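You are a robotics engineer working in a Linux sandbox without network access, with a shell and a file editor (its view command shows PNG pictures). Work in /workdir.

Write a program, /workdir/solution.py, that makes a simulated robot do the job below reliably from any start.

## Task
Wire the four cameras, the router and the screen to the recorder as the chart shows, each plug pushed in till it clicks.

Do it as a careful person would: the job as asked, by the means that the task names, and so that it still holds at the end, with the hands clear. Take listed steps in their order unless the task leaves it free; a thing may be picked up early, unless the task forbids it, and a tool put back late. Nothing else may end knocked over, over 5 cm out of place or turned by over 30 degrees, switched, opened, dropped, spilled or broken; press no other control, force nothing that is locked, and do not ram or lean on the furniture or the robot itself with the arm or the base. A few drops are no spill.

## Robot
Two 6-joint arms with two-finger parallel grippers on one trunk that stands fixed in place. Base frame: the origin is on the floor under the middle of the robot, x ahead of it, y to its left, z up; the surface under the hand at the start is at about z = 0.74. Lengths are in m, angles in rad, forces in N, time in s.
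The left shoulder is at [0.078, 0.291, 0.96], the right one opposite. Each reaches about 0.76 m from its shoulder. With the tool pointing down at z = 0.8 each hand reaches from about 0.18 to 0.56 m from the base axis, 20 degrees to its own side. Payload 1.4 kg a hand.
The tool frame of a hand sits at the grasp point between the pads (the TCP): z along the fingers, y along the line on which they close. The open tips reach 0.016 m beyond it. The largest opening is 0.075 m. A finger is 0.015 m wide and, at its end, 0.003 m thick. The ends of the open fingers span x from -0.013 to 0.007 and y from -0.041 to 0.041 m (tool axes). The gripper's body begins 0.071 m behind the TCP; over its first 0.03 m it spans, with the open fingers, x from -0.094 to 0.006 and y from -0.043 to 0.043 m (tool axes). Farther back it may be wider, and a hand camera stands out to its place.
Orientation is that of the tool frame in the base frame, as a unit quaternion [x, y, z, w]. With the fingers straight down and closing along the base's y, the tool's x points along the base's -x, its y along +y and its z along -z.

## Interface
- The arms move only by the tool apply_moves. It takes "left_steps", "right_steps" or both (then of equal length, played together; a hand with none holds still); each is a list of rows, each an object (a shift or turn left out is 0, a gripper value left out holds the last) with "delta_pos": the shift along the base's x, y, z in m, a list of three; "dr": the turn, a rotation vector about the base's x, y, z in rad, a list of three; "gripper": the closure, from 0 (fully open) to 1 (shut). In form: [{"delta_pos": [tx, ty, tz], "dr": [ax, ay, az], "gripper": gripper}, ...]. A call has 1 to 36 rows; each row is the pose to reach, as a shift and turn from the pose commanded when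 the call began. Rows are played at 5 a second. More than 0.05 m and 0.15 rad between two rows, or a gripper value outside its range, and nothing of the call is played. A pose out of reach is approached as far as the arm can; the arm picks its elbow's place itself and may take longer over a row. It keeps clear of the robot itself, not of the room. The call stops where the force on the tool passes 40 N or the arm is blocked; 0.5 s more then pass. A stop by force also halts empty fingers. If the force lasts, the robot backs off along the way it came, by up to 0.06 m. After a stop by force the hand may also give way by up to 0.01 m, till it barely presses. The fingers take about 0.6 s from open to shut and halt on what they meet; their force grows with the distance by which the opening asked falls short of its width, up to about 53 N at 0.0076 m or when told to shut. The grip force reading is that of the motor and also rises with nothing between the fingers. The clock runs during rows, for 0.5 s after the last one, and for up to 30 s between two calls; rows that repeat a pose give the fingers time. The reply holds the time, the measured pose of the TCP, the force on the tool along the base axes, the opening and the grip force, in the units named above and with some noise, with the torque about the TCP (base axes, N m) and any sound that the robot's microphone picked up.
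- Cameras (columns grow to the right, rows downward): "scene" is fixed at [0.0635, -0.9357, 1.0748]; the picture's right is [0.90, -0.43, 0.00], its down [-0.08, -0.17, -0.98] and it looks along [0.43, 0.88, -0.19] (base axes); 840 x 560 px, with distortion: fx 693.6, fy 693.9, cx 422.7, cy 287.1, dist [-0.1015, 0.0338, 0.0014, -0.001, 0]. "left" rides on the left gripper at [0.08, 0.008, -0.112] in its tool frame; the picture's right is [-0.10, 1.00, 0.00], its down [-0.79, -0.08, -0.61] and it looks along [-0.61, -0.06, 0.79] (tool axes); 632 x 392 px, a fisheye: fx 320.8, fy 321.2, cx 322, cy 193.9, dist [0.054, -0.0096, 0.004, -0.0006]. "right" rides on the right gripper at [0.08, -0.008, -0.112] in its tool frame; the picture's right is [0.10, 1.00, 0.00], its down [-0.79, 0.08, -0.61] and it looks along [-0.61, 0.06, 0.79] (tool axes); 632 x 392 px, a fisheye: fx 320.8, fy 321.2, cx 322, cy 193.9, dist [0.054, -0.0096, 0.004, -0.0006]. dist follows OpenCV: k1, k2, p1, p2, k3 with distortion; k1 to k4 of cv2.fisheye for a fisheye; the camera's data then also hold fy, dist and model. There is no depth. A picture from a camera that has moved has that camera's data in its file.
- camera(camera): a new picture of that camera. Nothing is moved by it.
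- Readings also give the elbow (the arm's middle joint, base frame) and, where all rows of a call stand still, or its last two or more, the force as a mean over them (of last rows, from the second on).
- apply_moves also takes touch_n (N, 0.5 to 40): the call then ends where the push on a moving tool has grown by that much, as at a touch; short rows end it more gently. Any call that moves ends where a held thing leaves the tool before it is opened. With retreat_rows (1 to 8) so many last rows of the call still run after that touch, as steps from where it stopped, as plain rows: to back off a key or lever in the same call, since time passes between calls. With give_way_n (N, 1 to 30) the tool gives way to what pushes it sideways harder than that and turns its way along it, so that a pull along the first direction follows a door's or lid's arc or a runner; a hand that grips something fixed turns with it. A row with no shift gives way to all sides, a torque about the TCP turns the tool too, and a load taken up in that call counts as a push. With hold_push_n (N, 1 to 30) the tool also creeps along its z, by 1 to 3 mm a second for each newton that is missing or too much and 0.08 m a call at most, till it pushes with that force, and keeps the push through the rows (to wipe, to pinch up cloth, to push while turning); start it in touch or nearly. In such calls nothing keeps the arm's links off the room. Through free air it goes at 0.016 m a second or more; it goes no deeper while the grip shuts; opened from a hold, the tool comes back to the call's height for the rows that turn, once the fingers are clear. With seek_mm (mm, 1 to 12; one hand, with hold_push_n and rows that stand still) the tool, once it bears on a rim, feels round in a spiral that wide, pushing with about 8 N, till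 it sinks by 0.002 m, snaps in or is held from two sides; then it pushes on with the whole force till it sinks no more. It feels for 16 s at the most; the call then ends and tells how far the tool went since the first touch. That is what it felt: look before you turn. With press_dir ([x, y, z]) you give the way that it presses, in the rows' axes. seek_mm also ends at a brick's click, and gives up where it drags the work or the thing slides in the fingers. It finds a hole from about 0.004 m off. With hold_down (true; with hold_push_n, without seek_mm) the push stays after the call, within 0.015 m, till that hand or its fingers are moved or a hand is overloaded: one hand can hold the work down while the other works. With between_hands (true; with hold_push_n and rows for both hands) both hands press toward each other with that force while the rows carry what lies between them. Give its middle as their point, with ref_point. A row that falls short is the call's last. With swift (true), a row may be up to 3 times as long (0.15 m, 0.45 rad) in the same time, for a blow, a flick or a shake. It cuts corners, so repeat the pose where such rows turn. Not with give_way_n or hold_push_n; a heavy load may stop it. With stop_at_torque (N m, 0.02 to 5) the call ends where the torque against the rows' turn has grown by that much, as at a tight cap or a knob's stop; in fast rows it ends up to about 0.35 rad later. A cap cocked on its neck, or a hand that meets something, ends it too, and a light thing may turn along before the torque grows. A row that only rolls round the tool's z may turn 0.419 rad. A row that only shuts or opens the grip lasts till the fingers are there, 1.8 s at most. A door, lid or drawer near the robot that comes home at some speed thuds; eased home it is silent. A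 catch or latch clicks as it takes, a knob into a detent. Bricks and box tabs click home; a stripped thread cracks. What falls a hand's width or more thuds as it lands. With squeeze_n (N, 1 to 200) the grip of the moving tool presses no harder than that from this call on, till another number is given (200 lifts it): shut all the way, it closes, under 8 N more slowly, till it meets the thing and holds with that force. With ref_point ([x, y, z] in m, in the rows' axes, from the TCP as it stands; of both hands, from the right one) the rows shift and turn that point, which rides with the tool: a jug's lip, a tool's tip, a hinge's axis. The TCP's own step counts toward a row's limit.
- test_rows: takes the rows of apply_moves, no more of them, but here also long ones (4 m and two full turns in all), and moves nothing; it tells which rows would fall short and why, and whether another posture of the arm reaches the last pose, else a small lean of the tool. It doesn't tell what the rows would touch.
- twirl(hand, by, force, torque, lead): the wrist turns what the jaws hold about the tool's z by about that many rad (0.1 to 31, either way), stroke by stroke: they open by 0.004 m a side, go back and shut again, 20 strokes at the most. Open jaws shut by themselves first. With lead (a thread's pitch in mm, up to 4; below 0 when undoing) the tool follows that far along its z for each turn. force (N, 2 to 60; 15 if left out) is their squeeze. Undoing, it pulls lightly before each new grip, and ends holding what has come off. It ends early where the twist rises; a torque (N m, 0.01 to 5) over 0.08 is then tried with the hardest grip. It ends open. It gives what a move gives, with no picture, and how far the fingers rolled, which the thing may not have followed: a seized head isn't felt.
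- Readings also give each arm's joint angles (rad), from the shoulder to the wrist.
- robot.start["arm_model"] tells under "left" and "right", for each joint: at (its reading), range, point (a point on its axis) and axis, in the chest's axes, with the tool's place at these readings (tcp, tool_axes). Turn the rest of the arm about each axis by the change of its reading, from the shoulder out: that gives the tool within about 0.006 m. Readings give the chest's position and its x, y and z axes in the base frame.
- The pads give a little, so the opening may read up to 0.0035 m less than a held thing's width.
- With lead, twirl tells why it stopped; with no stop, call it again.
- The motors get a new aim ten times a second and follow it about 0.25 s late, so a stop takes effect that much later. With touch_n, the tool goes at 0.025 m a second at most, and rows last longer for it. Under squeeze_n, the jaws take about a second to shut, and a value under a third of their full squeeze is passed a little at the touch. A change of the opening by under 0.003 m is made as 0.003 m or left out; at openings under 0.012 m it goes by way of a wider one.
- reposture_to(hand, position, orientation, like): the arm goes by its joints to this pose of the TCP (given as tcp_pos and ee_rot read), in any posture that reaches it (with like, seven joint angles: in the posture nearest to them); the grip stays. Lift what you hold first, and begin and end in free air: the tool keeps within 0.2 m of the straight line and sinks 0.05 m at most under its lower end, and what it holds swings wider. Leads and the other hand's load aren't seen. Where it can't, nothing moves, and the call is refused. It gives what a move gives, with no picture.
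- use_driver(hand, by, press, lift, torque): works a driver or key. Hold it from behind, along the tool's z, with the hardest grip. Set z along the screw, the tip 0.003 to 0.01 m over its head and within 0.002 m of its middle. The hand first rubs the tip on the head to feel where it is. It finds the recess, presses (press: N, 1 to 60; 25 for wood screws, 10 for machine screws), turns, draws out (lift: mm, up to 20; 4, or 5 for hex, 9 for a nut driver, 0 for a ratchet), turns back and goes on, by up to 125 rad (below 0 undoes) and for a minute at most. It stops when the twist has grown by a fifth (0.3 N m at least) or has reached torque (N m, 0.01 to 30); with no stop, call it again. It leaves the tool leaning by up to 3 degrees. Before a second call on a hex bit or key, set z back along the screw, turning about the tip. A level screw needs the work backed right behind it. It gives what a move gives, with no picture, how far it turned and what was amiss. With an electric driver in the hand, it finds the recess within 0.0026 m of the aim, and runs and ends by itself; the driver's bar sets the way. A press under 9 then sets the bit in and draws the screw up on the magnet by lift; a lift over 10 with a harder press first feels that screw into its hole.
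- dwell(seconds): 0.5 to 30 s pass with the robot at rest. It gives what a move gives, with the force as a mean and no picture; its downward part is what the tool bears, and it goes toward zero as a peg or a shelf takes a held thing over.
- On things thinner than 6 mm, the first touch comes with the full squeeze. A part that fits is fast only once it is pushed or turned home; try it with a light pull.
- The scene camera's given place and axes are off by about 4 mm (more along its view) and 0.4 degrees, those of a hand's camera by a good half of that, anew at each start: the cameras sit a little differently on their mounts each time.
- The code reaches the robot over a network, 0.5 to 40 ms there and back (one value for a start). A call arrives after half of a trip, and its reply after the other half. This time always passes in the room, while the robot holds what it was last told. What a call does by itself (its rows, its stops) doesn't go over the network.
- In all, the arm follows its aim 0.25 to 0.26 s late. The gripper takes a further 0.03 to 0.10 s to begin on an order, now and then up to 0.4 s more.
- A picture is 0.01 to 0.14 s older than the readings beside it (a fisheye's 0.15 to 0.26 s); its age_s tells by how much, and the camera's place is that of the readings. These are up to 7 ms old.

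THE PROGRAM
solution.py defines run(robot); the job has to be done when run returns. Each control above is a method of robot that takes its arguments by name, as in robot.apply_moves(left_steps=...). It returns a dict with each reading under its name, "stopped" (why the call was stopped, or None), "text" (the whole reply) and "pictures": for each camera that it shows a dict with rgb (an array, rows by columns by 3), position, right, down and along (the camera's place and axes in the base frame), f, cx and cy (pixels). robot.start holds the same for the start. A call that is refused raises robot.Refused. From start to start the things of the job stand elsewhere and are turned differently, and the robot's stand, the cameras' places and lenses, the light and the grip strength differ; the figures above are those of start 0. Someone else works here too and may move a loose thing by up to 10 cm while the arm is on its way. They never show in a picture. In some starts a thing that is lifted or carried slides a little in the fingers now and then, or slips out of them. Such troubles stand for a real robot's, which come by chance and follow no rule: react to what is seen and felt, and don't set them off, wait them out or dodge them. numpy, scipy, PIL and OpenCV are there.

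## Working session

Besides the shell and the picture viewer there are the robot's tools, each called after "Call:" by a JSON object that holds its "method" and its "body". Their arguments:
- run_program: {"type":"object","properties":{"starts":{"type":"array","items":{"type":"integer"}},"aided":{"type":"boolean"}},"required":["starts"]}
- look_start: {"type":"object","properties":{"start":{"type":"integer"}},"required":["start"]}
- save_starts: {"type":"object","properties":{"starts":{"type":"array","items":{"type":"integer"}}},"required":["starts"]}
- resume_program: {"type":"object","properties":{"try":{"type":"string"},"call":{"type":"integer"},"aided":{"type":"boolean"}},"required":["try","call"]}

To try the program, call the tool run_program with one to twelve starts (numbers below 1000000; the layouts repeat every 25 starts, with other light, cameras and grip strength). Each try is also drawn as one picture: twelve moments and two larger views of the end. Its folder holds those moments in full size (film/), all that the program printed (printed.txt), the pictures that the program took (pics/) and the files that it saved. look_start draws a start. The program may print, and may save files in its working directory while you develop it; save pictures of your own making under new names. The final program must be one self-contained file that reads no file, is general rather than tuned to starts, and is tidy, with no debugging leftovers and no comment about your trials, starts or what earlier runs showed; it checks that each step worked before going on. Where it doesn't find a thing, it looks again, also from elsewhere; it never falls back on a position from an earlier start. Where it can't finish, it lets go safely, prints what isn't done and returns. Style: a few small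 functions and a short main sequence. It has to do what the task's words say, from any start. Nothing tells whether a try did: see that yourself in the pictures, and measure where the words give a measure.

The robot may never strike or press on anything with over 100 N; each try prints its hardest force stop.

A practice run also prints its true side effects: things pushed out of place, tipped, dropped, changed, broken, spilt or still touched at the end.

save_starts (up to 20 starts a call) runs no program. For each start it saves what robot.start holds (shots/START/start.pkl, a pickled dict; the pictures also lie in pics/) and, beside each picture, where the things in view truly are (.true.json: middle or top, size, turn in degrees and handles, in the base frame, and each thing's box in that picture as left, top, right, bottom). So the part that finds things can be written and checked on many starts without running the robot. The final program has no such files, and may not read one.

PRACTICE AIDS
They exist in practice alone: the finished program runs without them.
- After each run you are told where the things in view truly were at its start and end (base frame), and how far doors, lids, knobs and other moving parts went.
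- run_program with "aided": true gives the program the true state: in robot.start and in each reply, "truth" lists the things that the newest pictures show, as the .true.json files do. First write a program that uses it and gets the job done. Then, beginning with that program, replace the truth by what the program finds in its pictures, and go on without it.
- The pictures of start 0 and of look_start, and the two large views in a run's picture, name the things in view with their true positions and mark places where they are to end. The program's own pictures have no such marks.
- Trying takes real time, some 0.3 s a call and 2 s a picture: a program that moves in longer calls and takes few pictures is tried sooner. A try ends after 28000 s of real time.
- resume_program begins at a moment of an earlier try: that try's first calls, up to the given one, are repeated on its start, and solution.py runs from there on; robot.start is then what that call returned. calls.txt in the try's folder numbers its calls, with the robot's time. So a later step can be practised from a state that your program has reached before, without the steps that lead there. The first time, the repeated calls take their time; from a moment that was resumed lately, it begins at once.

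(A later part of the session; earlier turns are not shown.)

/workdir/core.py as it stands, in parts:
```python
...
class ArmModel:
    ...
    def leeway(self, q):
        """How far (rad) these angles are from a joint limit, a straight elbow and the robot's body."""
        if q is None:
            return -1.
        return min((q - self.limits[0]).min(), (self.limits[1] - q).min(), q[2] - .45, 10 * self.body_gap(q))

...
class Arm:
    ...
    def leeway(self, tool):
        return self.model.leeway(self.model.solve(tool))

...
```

```bash
cd /workdir && cat src/40_plugs.py src/45_held.py
```

```text
# ---------------------------------------------------------------- plugs in pictures

@dataclass(frozen=True)
class Shape:
    """A plug about the middle of its body: x toward the nose, y across its wide face."""
    half: tuple          # half length, width and height of the body
    corner: float        # radius of the body's edges
    boot: tuple          # length of the conical boot, its radius at the body and at the cord
    nose: float          # length of the metal nose
    nose_top: float      # half its height


NETWORK_PLUG = Shape((.014, .008, .0065), .002, (.012, .0051, .003), .013, .004)
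SCREEN_PLUG = Shape((.014, .010, .0065), .002, (.012, .0051, .003), .010, .0023)
LYING_Z = .0065  # height of the middle of a plug that lies flat


def shape_of(colour):
    return SCREEN_PLUG if colour == "black" else NETWORK_PLUG


def outline(shape, eye):
    """Points on a plug's outline as seen from eye, their outward normals, and which lie on the boot."""
    core = np.array(shape.half) - shape.corner
    points, normals = [], []
    for along, (i, j) in enumerate([(1, 2), (0, 2), (0, 1)]):
        for a, b in product((-1, 1), repeat=2):
            if (a * eye[i] > core[i]) != (b * eye[j] > core[j]):
                edge = np.zeros((int(core[along] / .0006) + 1, 3))
                edge[:, along], edge[:, i], edge[:, j] = np.linspace(-1, 1, len(edge)), a, b
                normal = unit(np.cross(np.eye(3)[along], edge[0] * core - eye))
                normal *= np.sign(normal @ (edge[0] * core))
                points.append(edge * core + shape.corner * normal)
                normals.append(np.tile(normal, (len(edge), 1)))
    body = sum(map(len, points))
    share = np.linspace(.1, .95, 10)[:, None]
    spine = (-shape.half[0] - share * shape.boot[0]) * (1, 0, 0)
    for side in (-1, 1):
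        normal = side * unit(np.cross((1, 0, 0), eye))
        points.append(spine + (shape.boot[1] + share * (shape.boot[2] - shape.boot[1])) * normal)
        normals.append(np.tile(normal, (len(share), 1)))
    points, normals = np.vstack(points), np.vstack(normals)
    boot = np.arange(len(points)) >= body
    beside_body = ((points - eye) @ normals[:body].T).max(axis=1) > shape.corner + .001
    shown = ~boot | beside_body
    return points[shown], normals[shown], boot[shown]


def before_stem(eye, points):
    """Which of these points are seen against the plug's own boot or nose."""
    stem = np.array([(-.0165, .0045), (-.02, .004), (-.024, .0035), (.0185, .006), (.0215, .006)])
    offsets = np.cross(unit(points - eye)[:, None], stem[:, :1] * (1, 0, 0) - eye)
    return (np.linalg.norm(offsets, axis=2) < stem[:, 1]).any(axis=1)


def wood_colour(view):
    """The colour of the bare table in this view."""
    spots = [(x, y, 0) for x in np.arange(-.3, -.02, .01) for y in np.arange(-.45, .45, .01)]
    pixels = view.pixels(spots)
    colours = sample(view.smooth, pixels)[sample(view.clear, pixels) > .5]
    return np.median(colours, axis=0) if len(colours) > 20 else np.array([190., 160, 120])


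def paleness(r, g, b):
    """How far each pixel is on the way from the yellowish wood around it (0) to grey (1)."""
    pale = (b - g) / .3
    wood = ((abs(pale) < .45) & (abs(r - g) < .15) & (g > -.8)).astype(np.float32)
    around = [cv2.blur(cv2.blur(layer, (41, 41)), (41, 41)) for layer in (pale * wood, wood)]
    return pale - around[0] / (around[1] + .02)


def likeness(view, colour):
    """For each pixel, from 0 to 1, how much it looks like a lead of this colour."""
    if colour not in view.likenesses:
        wood = np.log(wood_colour(view) + 10).astype(np.float32)
        r, g, b = np.moveaxis(view.shades - wood, 2, 0)
        tint = wood[0] - wood[2]
        margins = {"blue": lambda: [(b - r - tint - .35) / .3, (b - g - .6 * tint - .1) / .2],
                   "green": lambda: [(g - r - .4 * tint - .2) / .25, (g - b + .6 * tint - .2) / .2],
                   "red": lambda: [(r - g - .5) / .3],
                   "yellow": lambda: [(g - b - .38) / .3, 1.8 - abs(r - g - .05) / .2, (g + 1) / .3],
                   "white": lambda: [(paleness(r, g, b) - .28) / .25, (b + .4) / .2, (r + .7) / .2, (.3 - r + g) / .1],
                   "black": lambda: [(-r - .9) / .4, (-g - .8) / .4, (-b - .55) / .4, 2 - abs(r - g + .3 * tint) / .2]}
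        view.likenesses[colour] = np.clip(.5 + np.min(margins[colour](), axis=0), 0, 1).astype(np.float32)
    return view.likenesses[colour]


def find_edges(view, colour, pose, reach):
    """For points on the plug's expected outline, the nearby edges in the picture."""
    points, normals, _ = outline(shape_of(colour), pose.inverse()(view.pose.p))
    at = view.pixels(pose(points))
    out = unit(view.pixels(pose(points + 1e-4 * normals)) - at)
    offsets = np.arange(-reach - 2, reach + 2.1, .5)
    line = at[:, None] + offsets[:, None] * out[:, None]
    colours, like = sample(view.smooth, line), sample(likeness(view, colour), line)
    contrast = np.linalg.norm(colours[:, 6:-2] - colours[:, 2:-6], axis=2)
    drop = np.clip(like[:, :-8] - like[:, 8:], 0, 1)
    rows = np.arange(len(points))
    best = np.clip((contrast * np.minimum(drop, .4)).argmax(axis=1), 1, contrast.shape[1] - 2)
    before, peak, after = (contrast[rows, best + k] for k in (-1, 0, 1))
    found = at + (offsets[best + 4] + .5 * np.clip(peak_offset(before, peak, after), -1, 1))[:, None] * out
    shown = sample(view.clear, at) > .5
    good = shown & (drop[rows, best] > .25) & (peak > 8) & (peak >= np.maximum(before, after))
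    return points[good], found[good], out[good], shown.sum()


def fit_plug(views, colour, about, spread, reaches):
    """Fit the plug's outline to the views, near the pose about with this spread in its own axes.

    Returns its pose and the share of the outline that was found.
    """
    step, prior = np.zeros(6), np.diag(np.array(spread) ** -2.)
    for reach in reaches:
        edges = [(view, *find_edges(view, colour, about.nudged(step), reach)) for view in views]

        def misfit(s):
            trial = about.nudged(s)
            return np.concatenate([((view.pixels(trial(points)) - found) * out).sum(axis=1)
                                   for view, points, found, out, _ in edges])

        if len(misfit(step)) < 8:
            return about, 0.
        step, _ = robust_fit(lambda s: misfit(s) / (.2 + .15 * reach), step, prior, 4)
    return about.nudged(step), (abs(misfit(step)) < 1).sum() / sum(edge[-1] for edge in edges)


def nose_contrast(view, shape, pose, shifts):
    """From 0 to 1, how much the metal nose, whatever it mirrors, stands out from what is beside it."""
    spine = np.array([(shape.half[0] + share * shape.nose, 0, .002) for share in (.55, .7, .85)])
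    aside = .0105 * unit(np.cross((1, 0, 0), pose.inverse()(view.pose.p)))
    metal, *beside = (sample(view.shades, view.pixels(pose(spine + k * aside)) + shifts[:, None]) for k in (0, -1, 1))
    step = np.linalg.norm(beside - metal, axis=3).min(axis=0)
    return (step ** 2 / (step ** 2 + .02)).mean(axis=1)


def outline_contrast(view, colour, pose, shifts):
    """How well the colour fills the plug's outline, and no more, for each shift of it in the picture."""
    shape, eye = shape_of(colour), pose.inverse()(view.pose.p)
    points, normals, boot = outline(shape, eye)
    cord = [(-shape.half[0] - back, 0, 0) for back in (.004, .009, .014, .017, .02, .023)]
    ahead = [(shape.half[0] + front, 0, 0) for front in (.018, .021, .024)]
    inner, outer, behind, before = (sample(likeness(view, colour), view.pixels(pose(p)) + shifts[:, None])
                                    for p in (points - .0015 * normals, points + .002 * normals, cord, ahead))
    fill = inner - np.where(before_stem(eye, points + .002 * normals) & ~boot, .15, .9) * outer
    return .55 * fill[:, ~boot].mean(axis=1) + .18 * fill[:, boot].sum(axis=1) / max(boot.sum(), 1) \
        + .17 * behind.mean(axis=1) - .12 * before.mean(axis=1) + .12 * nose_contrast(view, shape, pose, shifts)


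@dataclass
class Sighting:
    pose: Pose
    quality: float
    view: View

    @property
    def lying(self):
        return level(self.pose.p, self.pose.heading)


def best_fills(view, colour, spot, yaws, steps):
    """For a plug that lies near this spot, and for each yaw: how well it can fit, and where."""
    scale = np.linalg.norm(spot - view.pose.p) / view.focal[0]
    shifts = np.array(list(product(steps / scale, repeat=2)))
    scores = np.array([outline_contrast(view, colour, level(spot, yaw), shifts) for yaw in yaws])
    return scores.max(axis=1), view.at_height(view.pixels(spot) + shifts[scores.argmax(axis=1)], LYING_Z)


def sight(view, colour, spot, yaw):
    """Fit a plug that lies about so."""
    yaws = yaw + np.linspace(-.16, .16, 5)
    scores, places = best_fills(view, colour, spot, yaws, np.linspace(-.004, .004, 9))
    guess = level(places[scores.argmax()], yaws[scores.argmax()])
    pose, found = fit_plug([view], colour, guess, (.005, .005, .0003, .05, .02, .2), (3, 2))
    return Sighting(pose, (found + outline_contrast(view, colour, pose, np.zeros((1, 2)))[0]) / 2, view)


def spot_plugs(view, colour, near=None):
    """Loose plugs of this colour that the view shows on the table, the clearest first."""
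    mask = (likeness(view, colour) * view.clear > .5).astype(np.uint8)
    thickness = cv2.distanceTransform(np.pad(cv2.medianBlur(mask, 3), 1), cv2.DIST_L2, 5)[1:-1, 1:-1]
    rows, columns = np.nonzero((thickness > 2.9) & (thickness >= cv2.dilate(thickness, np.ones((7, 7)))))
    spots = view.at_height(np.c_[columns, rows], LYING_Z)
    scale = np.linalg.norm(spots - view.pose.p, axis=1) / view.focal[0]
    radius = thickness[rows, columns] * scale
    likely = (radius > .0042) & (radius < .015) & (spots[:, 0] < -.005) & (spots[:, 0] > -.4) & (scale < .0015)
    if near is not None:
        likely &= np.linalg.norm(spots - near, axis=1) < .035
    yaws = np.linspace(-np.pi, np.pi, 24, endpoint=False)
    tried, sightings = [], []
    for spot in spots[likely][np.argsort(-radius[likely])]:
        if len(tried) > 11 or any(np.linalg.norm(spot - other) < .012 for other in tried):
            continue
        tried.append(spot)
        scores, places = best_fills(view, colour, spot, yaws, np.linspace(-.009, .009, 11))
        for i in (scores.argmax(), max((scores.argmax() + np.arange(11, 14)) % 24, key=lambda i: scores[i])):
            if scores[i] > max(.45, scores.max() - .15):
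                sightings.append(sight(view, colour, places[i], yaws[i]))
    return distinct([s for s in sightings if s.quality > .55 and s.pose.p[0] < -.005])


def distinct(sightings):
    kept = []
    for sighting in sorted(sightings, key=lambda s: -s.quality):
        if all(np.linalg.norm(sighting.pose.p - other.pose.p) > .014 for other in kept):
            kept.append(sighting)
    return kept


def cord_places(sighting, colour):
    """Places along the first stretch of a lying plug's cord, in the plug's level frame."""
    view, plug = sighting.view, sighting.lying
    at, heading, places = -.026, 0., []
    for _ in range(8):
        bends = np.linspace(-.4, .4, 17)
        rays = at - np.outer(np.exp(1j * (heading + bends)), np.linspace(.003, .021, 7))
        like = sample(likeness(view, colour), view.pixels(plug(flat(rays, -.003)))).mean(axis=1)
        if like.max() < .4:
            break
        heading += np.average(bends, weights=np.exp(15 * like - 3 * abs(bends)))
        at -= .012 * np.exp(1j * heading)
        places.append(level(flat(at, -.003), heading))
    return places


# ---------------------------------------------------------------- a plug between the fingers
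# Poses in this part are in the frame of the hand's own camera, where a held plug stands still.

REAR_EDGES = ["top", "bottom", "left", "right", "boot"]


@lru_cache(None)
def edges_from_behind(shape):
    """The edges of a held plug that its own hand's camera sees: for each, points and their normals."""
    x, y, z = shape.half
    across, up = np.linspace(-y + .0025, y - .0025, 14), np.linspace(-z + .002, z - .002, 10)
    along = np.linspace(-x + .004, x - .002, 12)
    rim = np.array([(0, np.sin(a), np.cos(a)) for a in np.linspace(-1.6, 1.6, 14)])
    edges = dict(top=([(-x + .0014, a, z - .0001) for a in across], (0, 0, 1)),
                 bottom=([(-x + .0008, a, -z + .0003) for a in 1.15 * across if abs(a) > .004], (0, 0, -1)),
                 left=([(-x + .002, y, a) for a in up], (0, 1, 0)),
                 right=([(-x + .002, -y, a) for a in up], (0, -1, 0)),
                 boot=(rim * shape.boot[1] - (x, 0, 0), rim),
                 left_flank=([(a, y, z - .002) for a in along], (0, 1, 0)),
                 right_flank=([(a, -y, z - .002) for a in along], (0, -1, 0)),
                 front=([(x - .0014, a, z - .0001) for a in across], (0, 0, 1)),
                 tip=([(x + shape.nose, .8 * a, shape.nose_top) for a in across], (0, 0, 1)))
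    return {name: (np.array(points), np.broadcast_to(normals, np.shape(points)))
            for name, (points, normals) in edges.items()}


def edge_pixels(view, plug, edge):
    """Where an edge lies in the picture, and the way out across it."""
    at = view.pixels(plug(edge[0]), Pose())
    return at, unit(view.pixels(plug(edge[0] + 1e-4 * edge[1]), Pose()) - at)


def edge_strength(views, plug, edge, shifts):
    """From 0 to 1, how plainly all views show one even edge there, for each shift of it in the picture."""
    at, out = edge_pixels(views[0], plug, edge)
    at = at + shifts[:, None]
    steps = np.array([sample(view.shades, at + out) - sample(view.shades, at - out) for view in views])
    steps = np.linalg.norm(np.median(steps, axis=2), axis=2)
    strengths = steps / (steps + .2)
    return (strengths.mean(axis=0) + strengths.min(axis=0)) / 2


def colour_share(views, colour, pixels, shifts):
    return np.mean([sample(likeness(view, colour), pixels + shifts[:, None]) for view in views], axis=(0, 2))


def colour_drop(views, colour, plug, edge, shifts):
    """How much more of the colour lies just inside an edge than just outside it."""
    at, out = edge_pixels(views[0], plug, edge)
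    return colour_share(views, colour, at - 3 * out, shifts) - colour_share(views, colour, at + 3 * out, shifts)


def rear_fits(views, colour, plug, reach):
    """For shifts of a held plug up the picture: the best move, that move in pixels and how well the rear fits."""
    shape = shape_of(colour)
    edges, rear = edges_from_behind(shape), plug((-shape.half[0], 0, 0))
    ups, asides = np.arange(-reach, reach, .0003), np.arange(-.0036, .0037, .0004)
    moves = np.array(list(product(ups, asides))) @ [unit(np.cross(rear, plug.R[:, 1])), plug.R[:, 1]]
    shifts = views[0].pixels(rear + moves, Pose()) - views[0].pixels(rear, Pose())
    face = [(-shape.half[0], a * (shape.half[1] - .002), b) for a in (-1, 1) for b in np.linspace(-.0045, .0045, 5)]
    score = .7 * np.mean([edge_strength(views, plug, edges[name], shifts) for name in REAR_EDGES], axis=0) \
        + .15 * colour_share(views, colour, views[0].pixels(plug(face), Pose()), shifts) \
        + .15 * colour_drop(views, colour, plug, edges["bottom"], shifts)
    best = score.reshape(len(ups), -1).argmax(axis=1) + len(asides) * np.arange(len(ups))
    return moves[best], shifts[best], score[best]


def front_edges(shape, plug):
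    """The body's front edge and, where it stands out beyond that, the end of the nose."""
    eye = plug.inverse().p
    slope = (eye[2] - shape.half[2]) / (shape.half[0] - eye[0])
    return ["front", "tip"] if shape.nose * slope - shape.half[2] + shape.nose_top > .0012 else ["front"]


def front_fits(views, colour, plug, shifts):
    edges = edges_from_behind(shape_of(colour))
    strengths = [edge_strength(views, plug, edges[name], shifts) for name in front_edges(shape_of(colour), plug)]
    return .85 * np.mean(strengths, axis=0) + .15 * colour_drop(views, colour, plug, edges["front"], shifts)


def tipped(plug, shape, pitch, yaw=0.):
    """A plug turned nose down, and to the left, about its rear face."""
    rear = Pose((-shape.half[0], 0, 0))
    return plug * rear * Pose(R=turn([0, pitch, yaw])) * rear.inverse()


def refine_held(views, colour, plug):
    """Fit the edges of a held plug finely; between the pads it can only shift and pitch."""
    names = REAR_EDGES + ["left_flank", "right_flank"] + front_edges(shape_of(colour), plug)
    prior = np.diag(np.array((.0001, .002, .002, .004, .1, .004)) ** -2.)
    offsets = np.arange(-1.5, 1.6, .25)
    found = []
    for view, name in product(views, names):
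        edge = edges_from_behind(shape_of(colour))[name]
        at, out = edge_pixels(view, plug, edge)
        line = sample(view.smooth, at[:, None] + np.arange(-2, 2.1, .25)[:, None] * out[:, None])
        steps = np.linalg.norm(line[:, 4:] - line[:, :-4], axis=2)
        best = steps.argmax(axis=1)
        good = (best > 0) & (best < len(offsets) - 1) & (steps.max(axis=1) > 6)
        found.append(np.c_[edge[0], at + offsets[best][:, None] * out, out][good])
    points, pixels, out = np.split(np.vstack(found), (3, 5), axis=1)

    def misfit(step):
        return ((views[0].pixels(plug.nudged(step)(points), Pose()) - pixels) * out).sum(axis=1) / .5

    return plug.nudged(robust_fit(misfit, np.zeros(6), prior)[0]) if len(points) else plug


def see_held(views, colour, expected):
    """The pose of a held plug, and from 0 to 1 how plainly the views show it."""
    shape = shape_of(colour)
    moves, shifts, rear = rear_fits(views, colour, expected, .012)
    eye = expected.inverse().p - (-shape.half[0], 0, shape.half[2])
    pitches = np.arange(-.6, max(np.arctan2(eye[2], -eye[0]) - .07, 0), .01)
    front = np.array([front_fits(views, colour, tipped(expected, shape, pitch), shifts) for pitch in pitches])
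    score = rear + .6 * front - .035 * np.log1p((pitches[:, None] / .08) ** 2)
    i, j = np.unravel_index(score.argmax(), score.shape)
    plug = tipped(expected, shape, pitches[i]).shifted(*moves[j])
    return refine_held(views, colour, plug), min(rear[j], front[i, j])
```

```bash
cd /workdir && cat hooks.py tracer.py lg.sh seg.sh; cat vw.py dbg.py; ls runs | tail -14
```

```text
@after(core.Arm,'look')
def _(v,arm):
    LAST[0]=v; os.makedirs('views',exist_ok=True)
    pickle.dump(dict(side=arm.side,pose=(v.pose.p,v.pose.R),mount=(v.mount.p,v.mount.R),opening=v.opening,marks=v.marks,focal=v.focal,centre=v.centre,lens=v.lens,png=cv2.imencode('.png',v.rgb)[1]),open(f'views/{R[0].n+R[0].n0:04d}.pkl','wb'))
@after(core,'find_devices')
def _(r,cell,arm): log('devices',arm.side,r,arm.model.state[:9]*1000)
@after(core,'spot_plugs')
def _(r,v,col,near=None):
    log('spot',col,'marks',len(v.marks),[f'{s.pose.p*1000} {np.degrees(s.pose.heading):.0f} q{s.quality:.2f}' for s in r]); snap('spot_'+col,v,[(col,s.pose,'%.2f'%s.quality) for s in r])
@after(core,'best_grasp')
def _(g,cell,s,col,*a): log('grasp',g.arm.side[0],f'at {(s.pose.p[:2]*1000).round()} {np.degrees(s.pose.heading):.0f} q{s.quality:.2f}','D' if g.direct else 'IND','%.0f'%(g.place.p[0]*1000),'t%.2f'%np.arcsin(g.grip.R[0,2]),'rev'*int(g.grip.R[1,1]<0),f'l{g.lean} w{g.twist} o{g.opening*1000:.0f}','leeway %.2f room %.3f'%(g.arm.leeway(g.tool(s.lying)),cell.clearance(g.tool(s.lying),g.opening)))
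FIT=[None]
@after(core,'fit_plug')
def _(r,views,col,*a,**k):
    FIT[0]=r
    if len(views)>1: log('refined',show(r[0]),'%.2f'%r[1],'marks',len(views[-1].marks)); snap('hover_'+col,views[-1],[(col,r[0],'%.2f'%r[1])],(r[0].p,(200,130)),2)
from t12 import heldim
def gs(g): return f"pad {g(PAD)*1000} tilt {np.arcsin(g.R[0,2]):.2f}"
@after(core.Held,'__init__')
def _(r,h,*a): log('shut',h.arm.opening,h.arm.squeeze,gs(h.grip),'tipz %.1f'%(1000*h.arm.tool(hand_points(.016))[:,2].min()))
def hsnap(tag,v,col,P,t):
    cv2.imwrite(f'dbg/{R[0].n+R[0].n0:04d}_{tag}_{col}.jpg',heldim(v,col,P,[f'{R[0].n+R[0].n0} {tag}',t]),[1,92])
@after(core,'see_held')
def _(r,vs,col,E):
    d=E.step_to(r[0]); log('measure %.2f'%r[1],d[:3]*1000,np.degrees(d[3:]),gs((vs[0].mount*r[0]).inverse())); hsnap('held',vs[-1],col,r[0],'%.2f'%r[1])
@after(core.Held,'slip')
def _(r,h,v):
    log('   slip',r@h.in_camera.R*1000,'marks',len(v.marks),'nose',h.arm.tool(h.nose)*1000); hsnap('slip',v,h.colour,h.in_camera.shifted(*r),'')
@after(core.Arm,'push')
def _(r,arm,poses,point,f0,f1): log('   push',f1,'nose',arm.tool(point)*1000,'ang',np.degrees(turn_vector(arm.tool.R@poses[-1].R.T)),arm.reply[arm.side+'_ft_force'])
@after(core.Arm,'read')
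def _(r,arm,reply): arm.reply=reply
@after(core,'enter')
def _(r,h,s,o): log('enter',r,o,nose_error(h,s)*1000,h.arm.reply[h.arm.side+'_ft_force'])
@after(core,'press_home')
def _(r,h,s): log('press',r,nose_error(h,s)*1000)
@after(core,'plug_in')
def _(r,cell,h,s):
    log('PLUGGED' if r else 'FAILED',s); P=at_socket(s,h.colour,h.shape.nose); snap('home_'+h.colour,LAST[0],[(h.colour,P,'')],(P.p,(100,100)),3)
@after(core,'lay_down')
def _(r,cell,h,*a): log('laid',show(h.arm.tool*h.grip.inverse()))
@after(core.Arm,'move')
def _(r,arm,*p,**k):
    if not r: log('move failed',arm.side,show(p[-1]))
@after(core.Arm,'follow')
def _(r,arm,angles,*p,**k):
    e=arm.model.q-angles[-1]
    if abs(e).max()>.03: log('   off',(e*1000).round(),arm.reply[arm.side+'_ft_force'],'tcp',arm.tool.p*1000)
@after(core.Held,'move_on')
def _(r,h,l): log('felt %.1f'%(l*1000))
@after(core,'draw_out')
def _(r,h,s): log('drawn',r,nose_error(h,s)*1000)
@after(core,'leads_in_order')
def _(r,cell): log('order',r); cell.order=r
@after(core,'empty_sockets')
def _(r,cell): log('empty',r,{s:n for s in SOCKET_Y for n in [sum(v.shows_empty(s) for v in cell.views)] if n})
@after(core.Cell,'travel')
def _(r,cell,arm,*p,**k):
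    if not r: log('travel failed',arm.side,show(p[-1]))
"""Development tracing: wraps functions of core, logs, saves overlays and resume states."""
import sys,os,pickle,time,functools,json
from dev import *
import core
LIMIT=float(open('/workdir/tmp/limit').read()); R=[None]; LAST=[None]; CELL=[None]
def log(*a): print(f'[{R[0].n+R[0].n0:4d} {R[0].t:6.1f}]',*a)
def snap(tag,view,items,box=None,scale=1):
    os.makedirs('dbg',exist_ok=True); im=overlay(view,items,scale,box); cv2.putText(im,f'{R[0].n+R[0].n0} {tag}',(3,14),0,.5,(0,255,0),1)
    cv2.imwrite(f'dbg/{R[0].n+R[0].n0:04d}_{tag}.jpg',im,[1,92])
def after(owner,name):
    def deco(g):
        f=getattr(owner,name,None)
        if f is None: return
        @functools.wraps(f)
        def w(*a,**k):
            r=f(*a,**k)
            try: g(r,*a,**k)
            except Exception as e: print('trace error',name,repr(e))
            return r
        setattr(owner,name,w)
    return deco
exec(open('/workdir/hooks.py').read())
def save(cell,i):
    cell.views=[]
    for a in cell.arms: a.robot=None; a.reply={k:v for k,v in a.reply.items() if k!='pictures'}
    pickle.dump((cell,i),open(f'state_{R[0].moved+R[0].n0}.pkl','wb'))
    for a in cell.arms: a.robot=R[0]
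def main(robot,body=None):
    sys.stdout=open('out.txt','w',buffering=1); robot=R[0]=Logged(robot); robot.n0=0; t0=time.time()
    f=core.connect; count=[0]; depth=[0]
    def connect(cell,*a,**k):
        if robot.t>LIMIT or a[1] in cell.filled: return
        CELL[0]=cell; save(cell,count[0]); log('=====',count[0],a,k,'resume at',robot.moved+robot.n0); count[0]+=1; return f(cell,*a,**k)
    core.connect=connect
    if not {'left','right'}<=set(robot.start.get('pictures',{})):
        p=open('/workdir/tmp/resume').read().split(); cell,i=pickle.load(open(p[0],'rb')); robot.n0=int(p[0].split('_')[-1][:-4]); count[0]=i
        for a in cell.arms: a.robot=robot; a.read(robot.start)
        if body: body(cell)
        else:
            for step in [(c,s) for c in cell.order for s in CHART[c]][i:i+int(p[1]) if len(p)>1 else None]: core.connect(cell,*step)
    else: core.run(robot)
    log('END real %.0f cpu %.0f'%(time.time()-t0,time.process_time()),'missing',set(SOCKET_Y)-CELL[0].filled if CELL[0] else '?')
#!/bin/sh
# lg.sh run : condensed log
grep -v -e '   slip' -e '   push' -e 'spot ' -e 'trace error' -e 'devices' -e refined -e '   off' runs/$1/out.txt | cut -c1-170 | awk '/grasp/{g=$0;next} {if(g){print g; g=""} print}'
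#!/bin/sh
# seg.sh run first last [exclude]: raw log lines between call numbers
awk -v a=$2 -v b=$3 '/^\[/{n=substr($0,2,4)+0} n>=a && n<=b' runs/$1/out.txt | grep -v -E "trace error${4:+|$4}" | sed 's/  */ /g' | cut -c1-150
from dev import *
from dbg import rows
# vw.py run colour n...
run,col=sys.argv[1:3]; ims=[]
for n in map(int,sys.argv[3:]):
    v=load_view(run,n); r=[(c,s) for c in col.split(',') if c for s in spot_plugs(v,c)]
    im=overlay(v,[(c,s.pose,'%.2f'%s.quality) for c,s in r]); cv2.putText(im,f'{n} {v.side} ',(3,14),0,.5,(0,255,0),1); ims.append(im)
rows(ims,350 if len(ims)>2 else 500)
import sys,glob,cv2,numpy as np
# dbg.py run first last [pattern] [height]
def rows(files,H=260,W=1700):
    out=[];cur=[];w=0
    for f in files:
        im=cv2.imread(f) if isinstance(f,str) else f; im=cv2.resize(im,(im.shape[1]*H//im.shape[0],H),interpolation=cv2.INTER_AREA if H<im.shape[0] else cv2.INTER_CUBIC)
        if w+im.shape[1]>W and cur: out.append(np.hstack(cur)); cur=[];w=0
        cur.append(im); w+=im.shape[1]
    out.append(np.hstack(cur)); W=max(o.shape[1] for o in out)
    cv2.imwrite('/workdir/tmp/a.png',np.vstack([cv2.copyMakeBorder(o,0,0,0,W-o.shape[1],0) for o in out]))
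if __name__=='__main__':
    a=sys.argv; pat=a[4] if len(a)>4 else ''
    fs=[f for f in sorted(glob.glob(f'/workdir/runs/{a[1]}/dbg/*')) if int(a[2])<=int(f.split('/')[-1][:4])<=int(a[3]) and any(p in f.split('/')[-1] for p in pat.split(','))]
    print(len(fs)); rows(fs[:40],int(a[5]) if len(a)>5 else 260)
014_start9
015_start9
016_start0
016_start1
016_start10
016_start12
016_start16
016_start2
016_start20
016_start24
016_start3
016_start4
016_start5
016_start8
```

```bash
cd /workdir && for s in 0 1 2 3 4 5 8 10 12 16 20 24; do echo "--- $s"; grep -E 'lead to' runs/016_start$s/out.txt | sort | uniq -c | sort -rn | cut -c1-110; done
```

```text
--- 0
      1 blue lead to 1: the plug could not be laid where it should
--- 1
      7 yellow lead to YARD: no hand can get at the plug
      4 yellow lead to YARD: the plug could not be laid where it should
      2 blue lead to GATE: the plug is not where it was seen
      1 yellow lead to YARD: the fingers did not close on the plug alone
      1 yellow lead to 2: the fingers did not close on the plug alone
--- 2
      6 red lead to JETTY: no hand can get at the plug
      2 green lead to PORCH: the way to the plug is barred
      1 red lead to JETTY: the fingers did not close on the plug alone
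--- 3
      7 red lead to JETTY: no loose plug is in sight
      2 red lead to 4: the fingers did not close on the plug alone
      1 red lead to 4: the plug could not be laid where it should
      1 blue lead to 1: the plug could not be laid where it should
--- 4
      2 blue lead to GATE: the fingers did not close on the plug alone
      1 blue lead to 1: the plug could not be laid where it should
      1 blue lead to 1: the fingers did not close on the plug alone
--- 5
      1 red lead to 4: the plug sticks in the socket
      1 green lead to PORCH: the plug slipped out of the fingers
--- 8
      1 green lead to 3: the way to the plug is barred
      1 blue lead to GATE: the fingers did not close on the plug alone
--- 10
      7 green lead to 3: no loose plug is in sight
      1 yellow lead to YARD: the plug is not where it was seen
      1 red lead to JETTY: the fingers did not close on the plug alone
--- 12
      2 blue lead to 1: the fingers did not close on the plug alone
      1 red lead to JETTY: the plug could not be laid where it should
      1 red lead to 4: the plug sticks in the socket
--- 16
      4 blue lead to 1: the plug is not where it was seen
      1 blue lead to 1: the fingers did not close on the plug alone
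--- 20
     14 blue lead to 1: no hand can get at the plug
--- 24
      6 green lead to PORCH: no loose plug is in sight
      2 yellow lead to 2: the plug is not where it was seen
      1 green lead to PORCH: the plug came out again
```

```bash
cd /workdir && cat > sm.sh <<'EOF'
#!/bin/sh
# sm.sh run : one line per connect
awk '/=====/{if(l)print l; l=$0; sub(/\{\}.*/,"",l); sub(/=====/,"",l); g=""} /grasp/{g=$0; sub(/.*grasp /,"",g); sub(/ leeway.*/,"",g); gsub(/ +/," ",g); sub(/ l-?[0-9].*/,"",g); gsub(/\. /," ",g); gsub(/\.\]/,"]",g); sub(/ at /,"",g)} /\] shut/{l=l" |"g; g=""} /PLUGGED/{l=l" OK"} /FAILED/{l=l" F"} /\] laid/{l=l" L"} /lead to/{s=$0; sub(/.*: /,"",s); if(g){l=l" |"g; g=""}; n=split(s,w," "); l=l" !"w[n-1]"_"w[n]} END{print l}' runs/$1/out.txt
EOF
chmod +x sm.sh; ./sm.sh 016_start0; ./sm.sh 016_start4
```

```text
[  20   41.6]  0 ('black', 'MONITOR')  |r[ -36 -105] 75 q0.93 D 0 t0.76 OK
[  57  108.7]  1 ('black', 'SCREEN')  |r[ -84 -127] 52 q0.95 D 0 t0.76 OK
[  92  158.1]  2 ('white', 'ROUTER')  |l[-57 77] -107 q0.89 D 0 t0.76 OK
[ 136  225.4]  3 ('white', 'NET')  |l[-91 115] -104 q0.88 D 0 t0.76 OK
[ 173  278.4]  4 ('yellow', '2')  |r[-126 -55] 89 q0.86 D 0 t0.76 OK
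[ 206  330.8]  5 ('yellow', 'YARD')  |l[-168 5] 49 q0.86 D -4 t0.76 OK
[ 244  385.4]  6 ('red', '4')  |l[-132 41] -98 q0.72 IND 4 t0.20 L |l[-150 -74] -44 q0.96 D -4 t0.76 OK
[ 296  470.3]  7 ('red', 'JETTY')  |r[-204 -71] -73 q0.96 D 0 t0.76 OK
[ 332  523.5]  8 ('blue', 'GATE')  |l[-262 111] -122 q0.96 D 0 t0.76 OK
[ 371  582.7]  9 ('blue', '1')  |l[-91 -27] -51 q0.58 D 4 t0.76 !it_should |l[-112 36] -92 q0.96 D 0 t0.76 OK
[ 435  682.1]  10 ('green', 'PORCH')  |r[-261 -39] 63 q0.81 D -4 t0.76 F L |r[-190 -2] 51 q0.96 D 0 t0.76 OK
[ 495  775.4]  11 ('green', '3')  |r[-254 5] 81 q0.96 D 0 t0.76 OK
[  20   42.3]  0 ('black', 'MONITOR')  |r[ -33 -132] 89 q0.95 D 0 t0.76 OK
[  55  105.4]  1 ('black', 'SCREEN')  |r[ -78 -135] 47 q0.95 D 0 t0.76 OK
[  94  159.9]  2 ('white', 'ROUTER')  |l[-38 68] -106 q0.94 D 0 t0.76 OK
[ 134  223.4]  3 ('white', 'NET')  |l[-78 82] -101 q0.87 D 0 t0.76 OK
[ 173  279.4]  4 ('red', '4')  |l[-125 53] -90 q0.94 IND 0 t0.20 L |r[-114 19] -46 q0.62 D 0 t0.76 F L |r[-117 8] -27 q0.96 D -4 t0.76 OK
[ 244  399.9]  5 ('red', 'JETTY')  |r[-43 76] -28 q0.97 D 0 t0.76 OK
[ 282  451.1]  6 ('yellow', '2')  |r[-127 -59] 94 q0.80 D 0 t0.76 OK
[ 316  499.5]  7 ('yellow', 'YARD')  |r[-218 24] 101 q0.81 IND 0 t0.20 L |l[-129 119] 26 q0.89 D 0 t0.76 OK
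[ 369  584.1]  8 ('green', 'PORCH')  |r[-195 -156] 137 q0.71 IND 0 t0.20 L |r[-154 -76] 58 q0.97 D 0 t0.76 OK
[ 426  676.7]  9 ('green', '3')  |r[-216 27] 107 q0.93 D 0 t0.76 OK
[ 462  730.3]  10 ('blue', 'GATE')  |r[-145 -229] -96 q0.83 IND 0 t0.20 L |l[-205 98] -140 q0.68 D 0 t0.76 !plug_alone |l[-204 99] -135 q0.72 D -4 t0.76 !plug_alone |l[-204 100] -135 q0.83 IND -38 t0.20 L |l[-163 157] -137 q0.89 IND -38 t0.20 L |l[-139 204] 22 q0.82 IND -38 t0.20 L |l[-127 206] 9 q0.79 IND -38 t0.20 L
[ 587  975.8]  11 ('blue', '1')  |l[-125 226] 11 q0.78 D -4 t0.76 !plug_alone |l[-126 226] 17 q0.71 D -4 t0.76 F L |l[-132 208] 3 q0.56 D -4 t0.76 F L |l[-141 205] 4 q0.62 D -4 t0.76 F !it_should |l[-148 182] 6 q0.75 IND -38 t0.20 L |l[-142 205] 2 q0.60 IND -38 t0.20 L |l[-89 219] -25 q0.84 D -4 t0.76 F L
```

```bash
cd /workdir && for s in 1 2 3 5 8; do echo "--- $s"; ./sm.sh 016_start$s | grep -v -E "^[^|]*\|[^|]* OK$" ; done
```

```text
--- 1
[ 209  334.9]  5 ('red', 'JETTY')  |l[-245 -22] -125 q0.93 IND 0 t0.20 L |r[-134 -68] -41 q0.95 D 0 t0.76 OK
[ 263  426.8]  6 ('yellow', '2')  |r[-156 -155] 74 q0.57 D 0 t0.76 !plug_alone |r[-148 -152] 72 q0.83 D -4 t0.76 OK
[ 323  514.9]  7 ('yellow', 'YARD')  |r[-190 -99] 71 q0.92 IND 0 t0.20 L |l[-152 75] 4 q0.88 D 0 t0.76 F !it_should |l[-163 125] 51 q0.83 D 0 t0.76 F !it_should |r[-153 121] 20 q0.74 IND -59 t0.20 L |r[-94 98] -5 q0.82 IND -50 t0.20 !plug_alone |l[-94 103] 8 q0.59 D -4 t0.76 F !it_should |l[-169 189] 25 q0.73 D -4 t0.76 F !it_should
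[ 536  862.9]  10 ('blue', 'GATE')  |l[-192 118] -82 q0.78 D -4 t0.76 F L |l[-141 81] -64 q0.72 D -4 t0.76 F L |l[-81 82] -51 q0.76 D 0 t0.76 F L |l[-85 88] -39 q0.94 D 0 t0.76 F L |l[-86 90] -26 q0.79 D 0 t0.76 F L |l[-90 91] -6 q0.88 D 0 t0.76 !was_seen |l[-90 91] -5 q0.85 D 0 t0.76 !was_seen
[ 715 1162.1]  12 ('yellow', 'YARD')  !the_plug !the_plug !the_plug !the_plug !the_plug !the_plug !the_plug
--- 2
[ 114  194.4]  2 ('black', 'MONITOR')  |r[-110 -11] 64 q0.92 D 0 t0.76 L |r[-96 -19] 67 q0.91 D 0 t0.76 F L |r[-90 -17] 57 q0.94 D 0 t0.76 F L |r[-97 -26] 40 q0.95 D 0 t0.76 OK
[ 401  636.2]  6 ('red', '4')  |l[-148 81] -77 q0.82 D 0 t0.76 L |l[-122 70] -83 q0.75 D 0 t0.76 F L |l[-90 -38] -64 q0.70 D 4 t0.76 F L |l[-166 15] -92 q0.95 D 0 t0.76 OK
[ 541  870.6]  7 ('red', 'JETTY')  |r[-12 -19] -70 q0.56 IND -107 t0.20 !plug_alone !the_plug !the_plug !the_plug !the_plug !the_plug !the_plug
[ 599  986.7]  8 ('green', 'PORCH')  |r[-210 -65] 88 q0.94 D 0 t0.76 !is_barred |r[-210 -65] 88 q0.92 D 0 t0.76 !is_barred |r[-211 -66] 88 q0.96 IND -38 t0.20 L |r[ -98 -102] 50 q0.95 IND -38 t0.20 L |r[ -97 -112] 50 q0.94 IND -38 t0.20 L |r[ -96 -112] 50 q0.94 IND -38 t0.20 L |r[ -95 -114] 50 q0.95 IND -38 t0.20 L
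--- 3
[ 212  330.5]  5 ('yellow', 'YARD')  |r[-215 23] 99 q0.91 IND 0 t0.20 L |l[-139 214] 19 q0.86 D -4 t0.76 F L |l[-140 214] 25 q0.92 D -4 t0.76 OK
[ 291  457.2]  6 ('red', '4')  |r[-129 47] -74 q0.75 D 0 t0.62 !plug_alone |r[-128 47] -75 q0.80 D 0 t0.62 !plug_alone |l[-129 46] -77 q0.73 IND -50 t0.20 !it_should |r[-125 36] -66 q0.61 D 4 t0.76 F L |r[-137 22] -11 q0.93 D -4 t0.76 OK
[ 534  845.8]  10 ('blue', 'GATE')  |l[-111 81] -76 q0.72 D -4 t0.76 F L |l[-98 171] -63 q0.83 D -4 t0.76 OK
[ 621  982.1]  11 ('blue', '1')  |l[-133 77] -38 q0.77 D -4 t0.76 F !it_should |l[-220 73] -91 q0.88 D 0 t0.76 OK
[ 689 1092.3]  12 ('red', 'JETTY')  !in_sight !in_sight !in_sight !in_sight !in_sight !in_sight !in_sight
--- 5
[  20   42.9]  0 ('red', '4')  |l[-31 147] -90 q0.94 IND -4 t0.20 L |r[-105 73] -15 q0.89 D 4 t0.76 F L |r[-107 17] -38 q0.85 D 4 t0.76 !the_socket | OK
[ 258  405.2]  4 ('white', 'ROUTER')  |l[-33 47] -118 q0.89 D 0 t0.50 F L |l[-44 30] -82 q0.94 D 0 t0.76 OK
[ 386  607.0]  7 ('yellow', 'YARD')  |r[-172 -74] 73 q0.94 IND 0 t0.20 L |l[-144 176] 59 q0.79 D 0 t0.76 F L |l[-130 217] 42 q0.77 D 0 t0.76 OK
[ 454  719.5]  8 ('green', 'PORCH')  |r[-237 -132] 111 q0.87 D 0 t0.76 !the_fingers |r[-242 -127] 107 q0.94 D 0 t0.76 OK
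--- 8
[ 218  339.6]  4 ('yellow', '2')  |r[-120 -146] 87 q0.69 D 4 t0.76 F L |r[-117 -127] 64 q0.85 D 4 t0.76 OK
[ 271  421.9]  5 ('yellow', 'YARD')  |r[-177 50] 81 q0.90 IND 0 t0.20 L |l[-102 202] 32 q0.85 D 0 t0.76 F L |l[-102 217] 25 q0.82 D 0 t0.76 F L |l[-79 240] 19 q0.88 D 0 t0.76 OK
[ 353  559.5]  6 ('red', '4')  |l[-123 124] -96 q0.77 IND 0 t0.20 L |l[-109 124] -87 q0.81 IND 0 t0.20 L |r[-89 95] -42 q0.70 D 0 t0.76 OK
[ 431  711.5]  7 ('red', 'JETTY')  |l[-192 88] -75 q0.91 IND 0 t0.20 L |r[-193 -68] -68 q0.92 D -4 t0.76 OK
[ 478  791.5]  8 ('blue', 'GATE')  |l[-243 24] -96 q0.69 D 0 t0.76 !plug_alone |l[-219 18] -91 q0.74 D 0 t0.76 F L |l[-140 160] -60 q0.95 D 0 t0.76 OK
[ 627 1014.9]  11 ('green', '3')  |r[-242 -88] 77 q0.93 D 0 t0.76 !is_barred |r[-243 -88] 77 q0.95 D 0 t0.76 OK
```

```bash
cd /workdir && for s in 10 12 16 20 24; do echo "--- $s"; ./sm.sh 016_start$s | grep -v -E "^[^|]*\|[^|]* OK$" ; done
```

```text
--- 10
[ 200  314.6]  4 ('red', '4')  |l[-125 157] -79 q0.63 D -4 t0.76 F L |l[-116 186] -58 q0.82 D 0 t0.76 F L |l[-112 203] -65 q0.97 D 0 t0.76 OK
[ 283  446.1]  5 ('red', 'JETTY')  |l[-201 138] -125 q0.94 IND 0 t0.20 !plug_alone |l[-210 126] -127 q0.92 IND -38 t0.20 L |r[-142 16] -1 q0.96 D 0 t0.76 OK
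[ 380  604.8]  7 ('yellow', 'YARD')  |r[-201 62] 85 q0.89 IND 0 t0.20 L |l[-99 127] 22 q0.95 D -4 t0.76 !was_seen |l[-99 127] 22 q0.79 D 0 t0.76 F L |l[-88 144] 15 q0.67 D -4 t0.76 F L |l[-80 146] 9 q0.94 D 0 t0.76 F L |l[-108 220] 8 q0.87 D 0 t0.76 OK
[ 494  792.4]  8 ('blue', 'GATE')  |l[-169 170] -80 q0.81 D 0 t0.76 F L |l[-128 183] -48 q0.91 D -4 t0.76 F L |l[-120 184] -46 q0.94 D 0 t0.76 OK
[ 612  974.6]  10 ('green', 'PORCH')  |r[-272 -66] 116 q0.82 D 0 t0.76 F L |r[-140 -24] 70 q0.95 D 0 t0.76 OK
[ 685 1088.1]  11 ('green', '3')  !in_sight !in_sight !in_sight !in_sight !in_sight !in_sight !in_sight
--- 12
[ 237  378.4]  6 ('red', '4')  |l[-127 24] -110 q0.82 D 0 t0.76 !the_socket | OK
[ 342  525.8]  7 ('red', 'JETTY')  |l[-272 -34] -124 q0.95 IND 0 t0.62 !it_should |r[-130 -87] -28 q0.97 D 0 t0.76 OK
[ 401  626.5]  8 ('blue', 'GATE')  |l[-201 46] -121 q0.93 D 0 t0.76 L |l[-199 56] -127 q0.94 D 0 t0.76 OK
[ 462  727.7]  9 ('blue', '1')  |l[-268 161] -156 q0.96 D -4 t0.40 !plug_alone |l[-268 160] -156 q0.95 D -4 t0.40 !plug_alone |l[-267 161] -157 q0.69 IND -74 t-0.20 rev L |l[-196 70] -93 q0.80 IND -38 t0.20 L |l[-186 73] -83 q0.60 IND -38 t0.20 L |l[-172 72] -56 q0.63 IND -38 t0.20 L |l[-184 68] -72 q0.61 IND -38 t0.20 L
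[ 664 1075.9]  12 ('blue', '1')  |l[-158 78] -61 q0.58 IND -38 t0.20 L |l[-137 81] -47 q0.68 IND -50 t0.20 L |l[-176 70] -55 q0.61 IND -38 t0.20 L |l[-173 70] -45 q0.65 IND -38 t0.20 L |l[-176 74] -49 q0.63 IND -38 t0.20 L |l[-179 91] -52 q0.77 IND -38 t0.20 L |l[-132 169] -78 q0.71 IND -74 t0.20 L
--- 16
[  50   99.8]  1 ('yellow', 'YARD')  |r[ -54 -132] -15 q0.95 IND 0 t0.40 L |l[-60 108] 40 q0.79 D 0 t0.76 F L |l[-21 57] 4 q0.80 D 0 t0.76 F L |l[-96 199] 15 q0.88 D 0 t0.76 F L |l[-114 191] 27 q0.78 D -4 t0.76 F L |l[-124 191] -9 q0.64 D 0 t0.76 F L |l[-122 215] 8 q0.59 D 0 t0.76 F L
[ 244  426.8]  3 ('black', 'SCREEN')  |r[-100 -127] 68 q0.93 D 0 t0.76 F L |r[ -94 -123] 39 q0.94 D 0 t0.76 OK
[ 372  617.4]  6 ('red', '4')  |r[-144 140] -72 q0.81 D -4 t0.50 F L |r[-101 80] -10 q0.94 D 0 t0.76 OK
[ 476  778.6]  8 ('green', 'PORCH')  |r[-145 -59] 80 q0.85 D 0 t0.76 F L |r[-118 -81] 55 q0.86 D -4 t0.76 OK
[ 617  988.3]  11 ('blue', '1')  |r[-95 -88] -35 q0.65 D 4 t0.76 F L |l[-135 -78] -122 q0.75 D 0 t0.76 !was_seen |l[-135 -80] -119 q0.77 D 0 t0.76 !was_seen |r[-145 -76] -107 q0.65 IND -74 t-0.20 rev !plug_alone |l[-129 -68] -134 q0.74 D -4 t0.76 !was_seen |l[-137 -70] -122 q0.77 D -4 t0.76 !was_seen |r[-136 -69] -124 q0.79 IND -62 t-0.20 rev L
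--- 20
[ 214  342.0]  5 ('yellow', 'YARD')  |l[-146 25] 46 q0.92 D -4 t0.76 F L |l[-87 224] 8 q0.89 D 0 t0.76 OK
[ 280  440.6]  6 ('red', '4')  |r[-151 67] -76 q0.94 D 0 t0.62 F L |r[-117 3] -41 q0.97 D 0 t0.76 OK
[ 400  616.1]  8 ('green', 'PORCH')  |r[-218 5] 105 q0.90 D -4 t0.76 F L |r[-135 61] 60 q0.96 D 0 t0.76 OK
[ 537  819.9]  11 ('blue', '1')  |l[-289 77] -90 q0.96 D 0 t0.76 !the_plug |l[-289 76] -91 q0.95 IND -98 t0.20 !the_plug |l[-289 77] -91 q0.96 D -4 t0.76 !the_plug |l[-289 77] -91 q0.95 IND -86 t0.40 !the_plug |l[-289 77] -90 q0.95 D 0 t0.76 !the_plug |l[-289 77] -90 q0.96 IND -98 t0.40 !the_plug |l[-289 77] -90 q0.95 IND -98 t0.20 !the_plug
[ 660 1149.9]  12 ('blue', '1')  |l[-289 77] -90 q0.95 IND -98 t0.20 !the_plug |l[-289 77] -90 q0.95 D 0 t0.76 !the_plug |l[-289 77] -90 q0.96 D -4 t0.76 !the_plug |l[-289 77] -90 q0.94 D 0 t0.76 !the_plug |l[-289 77] -90 q0.95 IND -110 t0.20 !the_plug |l[-289 77] -90 q0.96 IND -110 t0.20 !the_plug |l[-289 77] -90 q0.96 IND -98 t0.20 !the_plug
--- 24
[  94  161.2]  2 ('black', 'MONITOR')  |r[-41 -74] 83 q0.84 D 0 t0.76 F L |r[-80 -13] 52 q0.91 D 0 t0.76 F L |r[-81 -14] 53 q0.90 D 0 t0.76 F L |r[-79 -10] 52 q0.92 D 0 t0.76 F L |r[-81 -14] 51 q0.91 D 0 t0.76 OK
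[ 242  408.0]  3 ('black', 'SCREEN')  |r[-71 -90] 34 q0.96 D 0 t0.76 F L |r[-72 -82] 35 q0.95 D 0 t0.76 OK
[ 307  504.1]  4 ('red', '4')  |l[-129 142] -76 q0.83 D -4 t0.76 F L |l[-108 149] -78 q0.80 D 0 t0.76 OK
[ 367  600.2]  5 ('red', 'JETTY')  |l[-201 130] -106 q0.87 IND -4 t0.20 L |r[-50 -32] -16 q0.79 D 0 t0.76 OK
[ 421  686.2]  6 ('yellow', '2')  |r[-118 -43] 97 q0.65 D 0 t0.76 !was_seen |r[-118 -44] 96 q0.67 D 0 t0.76 !was_seen |r[-119 -43] 99 q0.66 IND -38 t0.20 L |r[-119 -43] 101 q0.65 D -4 t0.76 OK
[ 485  801.9]  7 ('yellow', 'YARD')  |r[-215 18] 104 q0.78 IND 0 t0.40 L |l[-84 102] 7 q0.94 D 0 t0.76 F L |l[-72 103] -1 q0.94 D -4 t0.76 OK
[ 552  912.2]  8 ('green', 'PORCH')  |r[-195 -123] 79 q0.69 D -4 t0.76 !out_again !in_sight !in_sight !in_sight !in_sight !in_sight !in_sight
```

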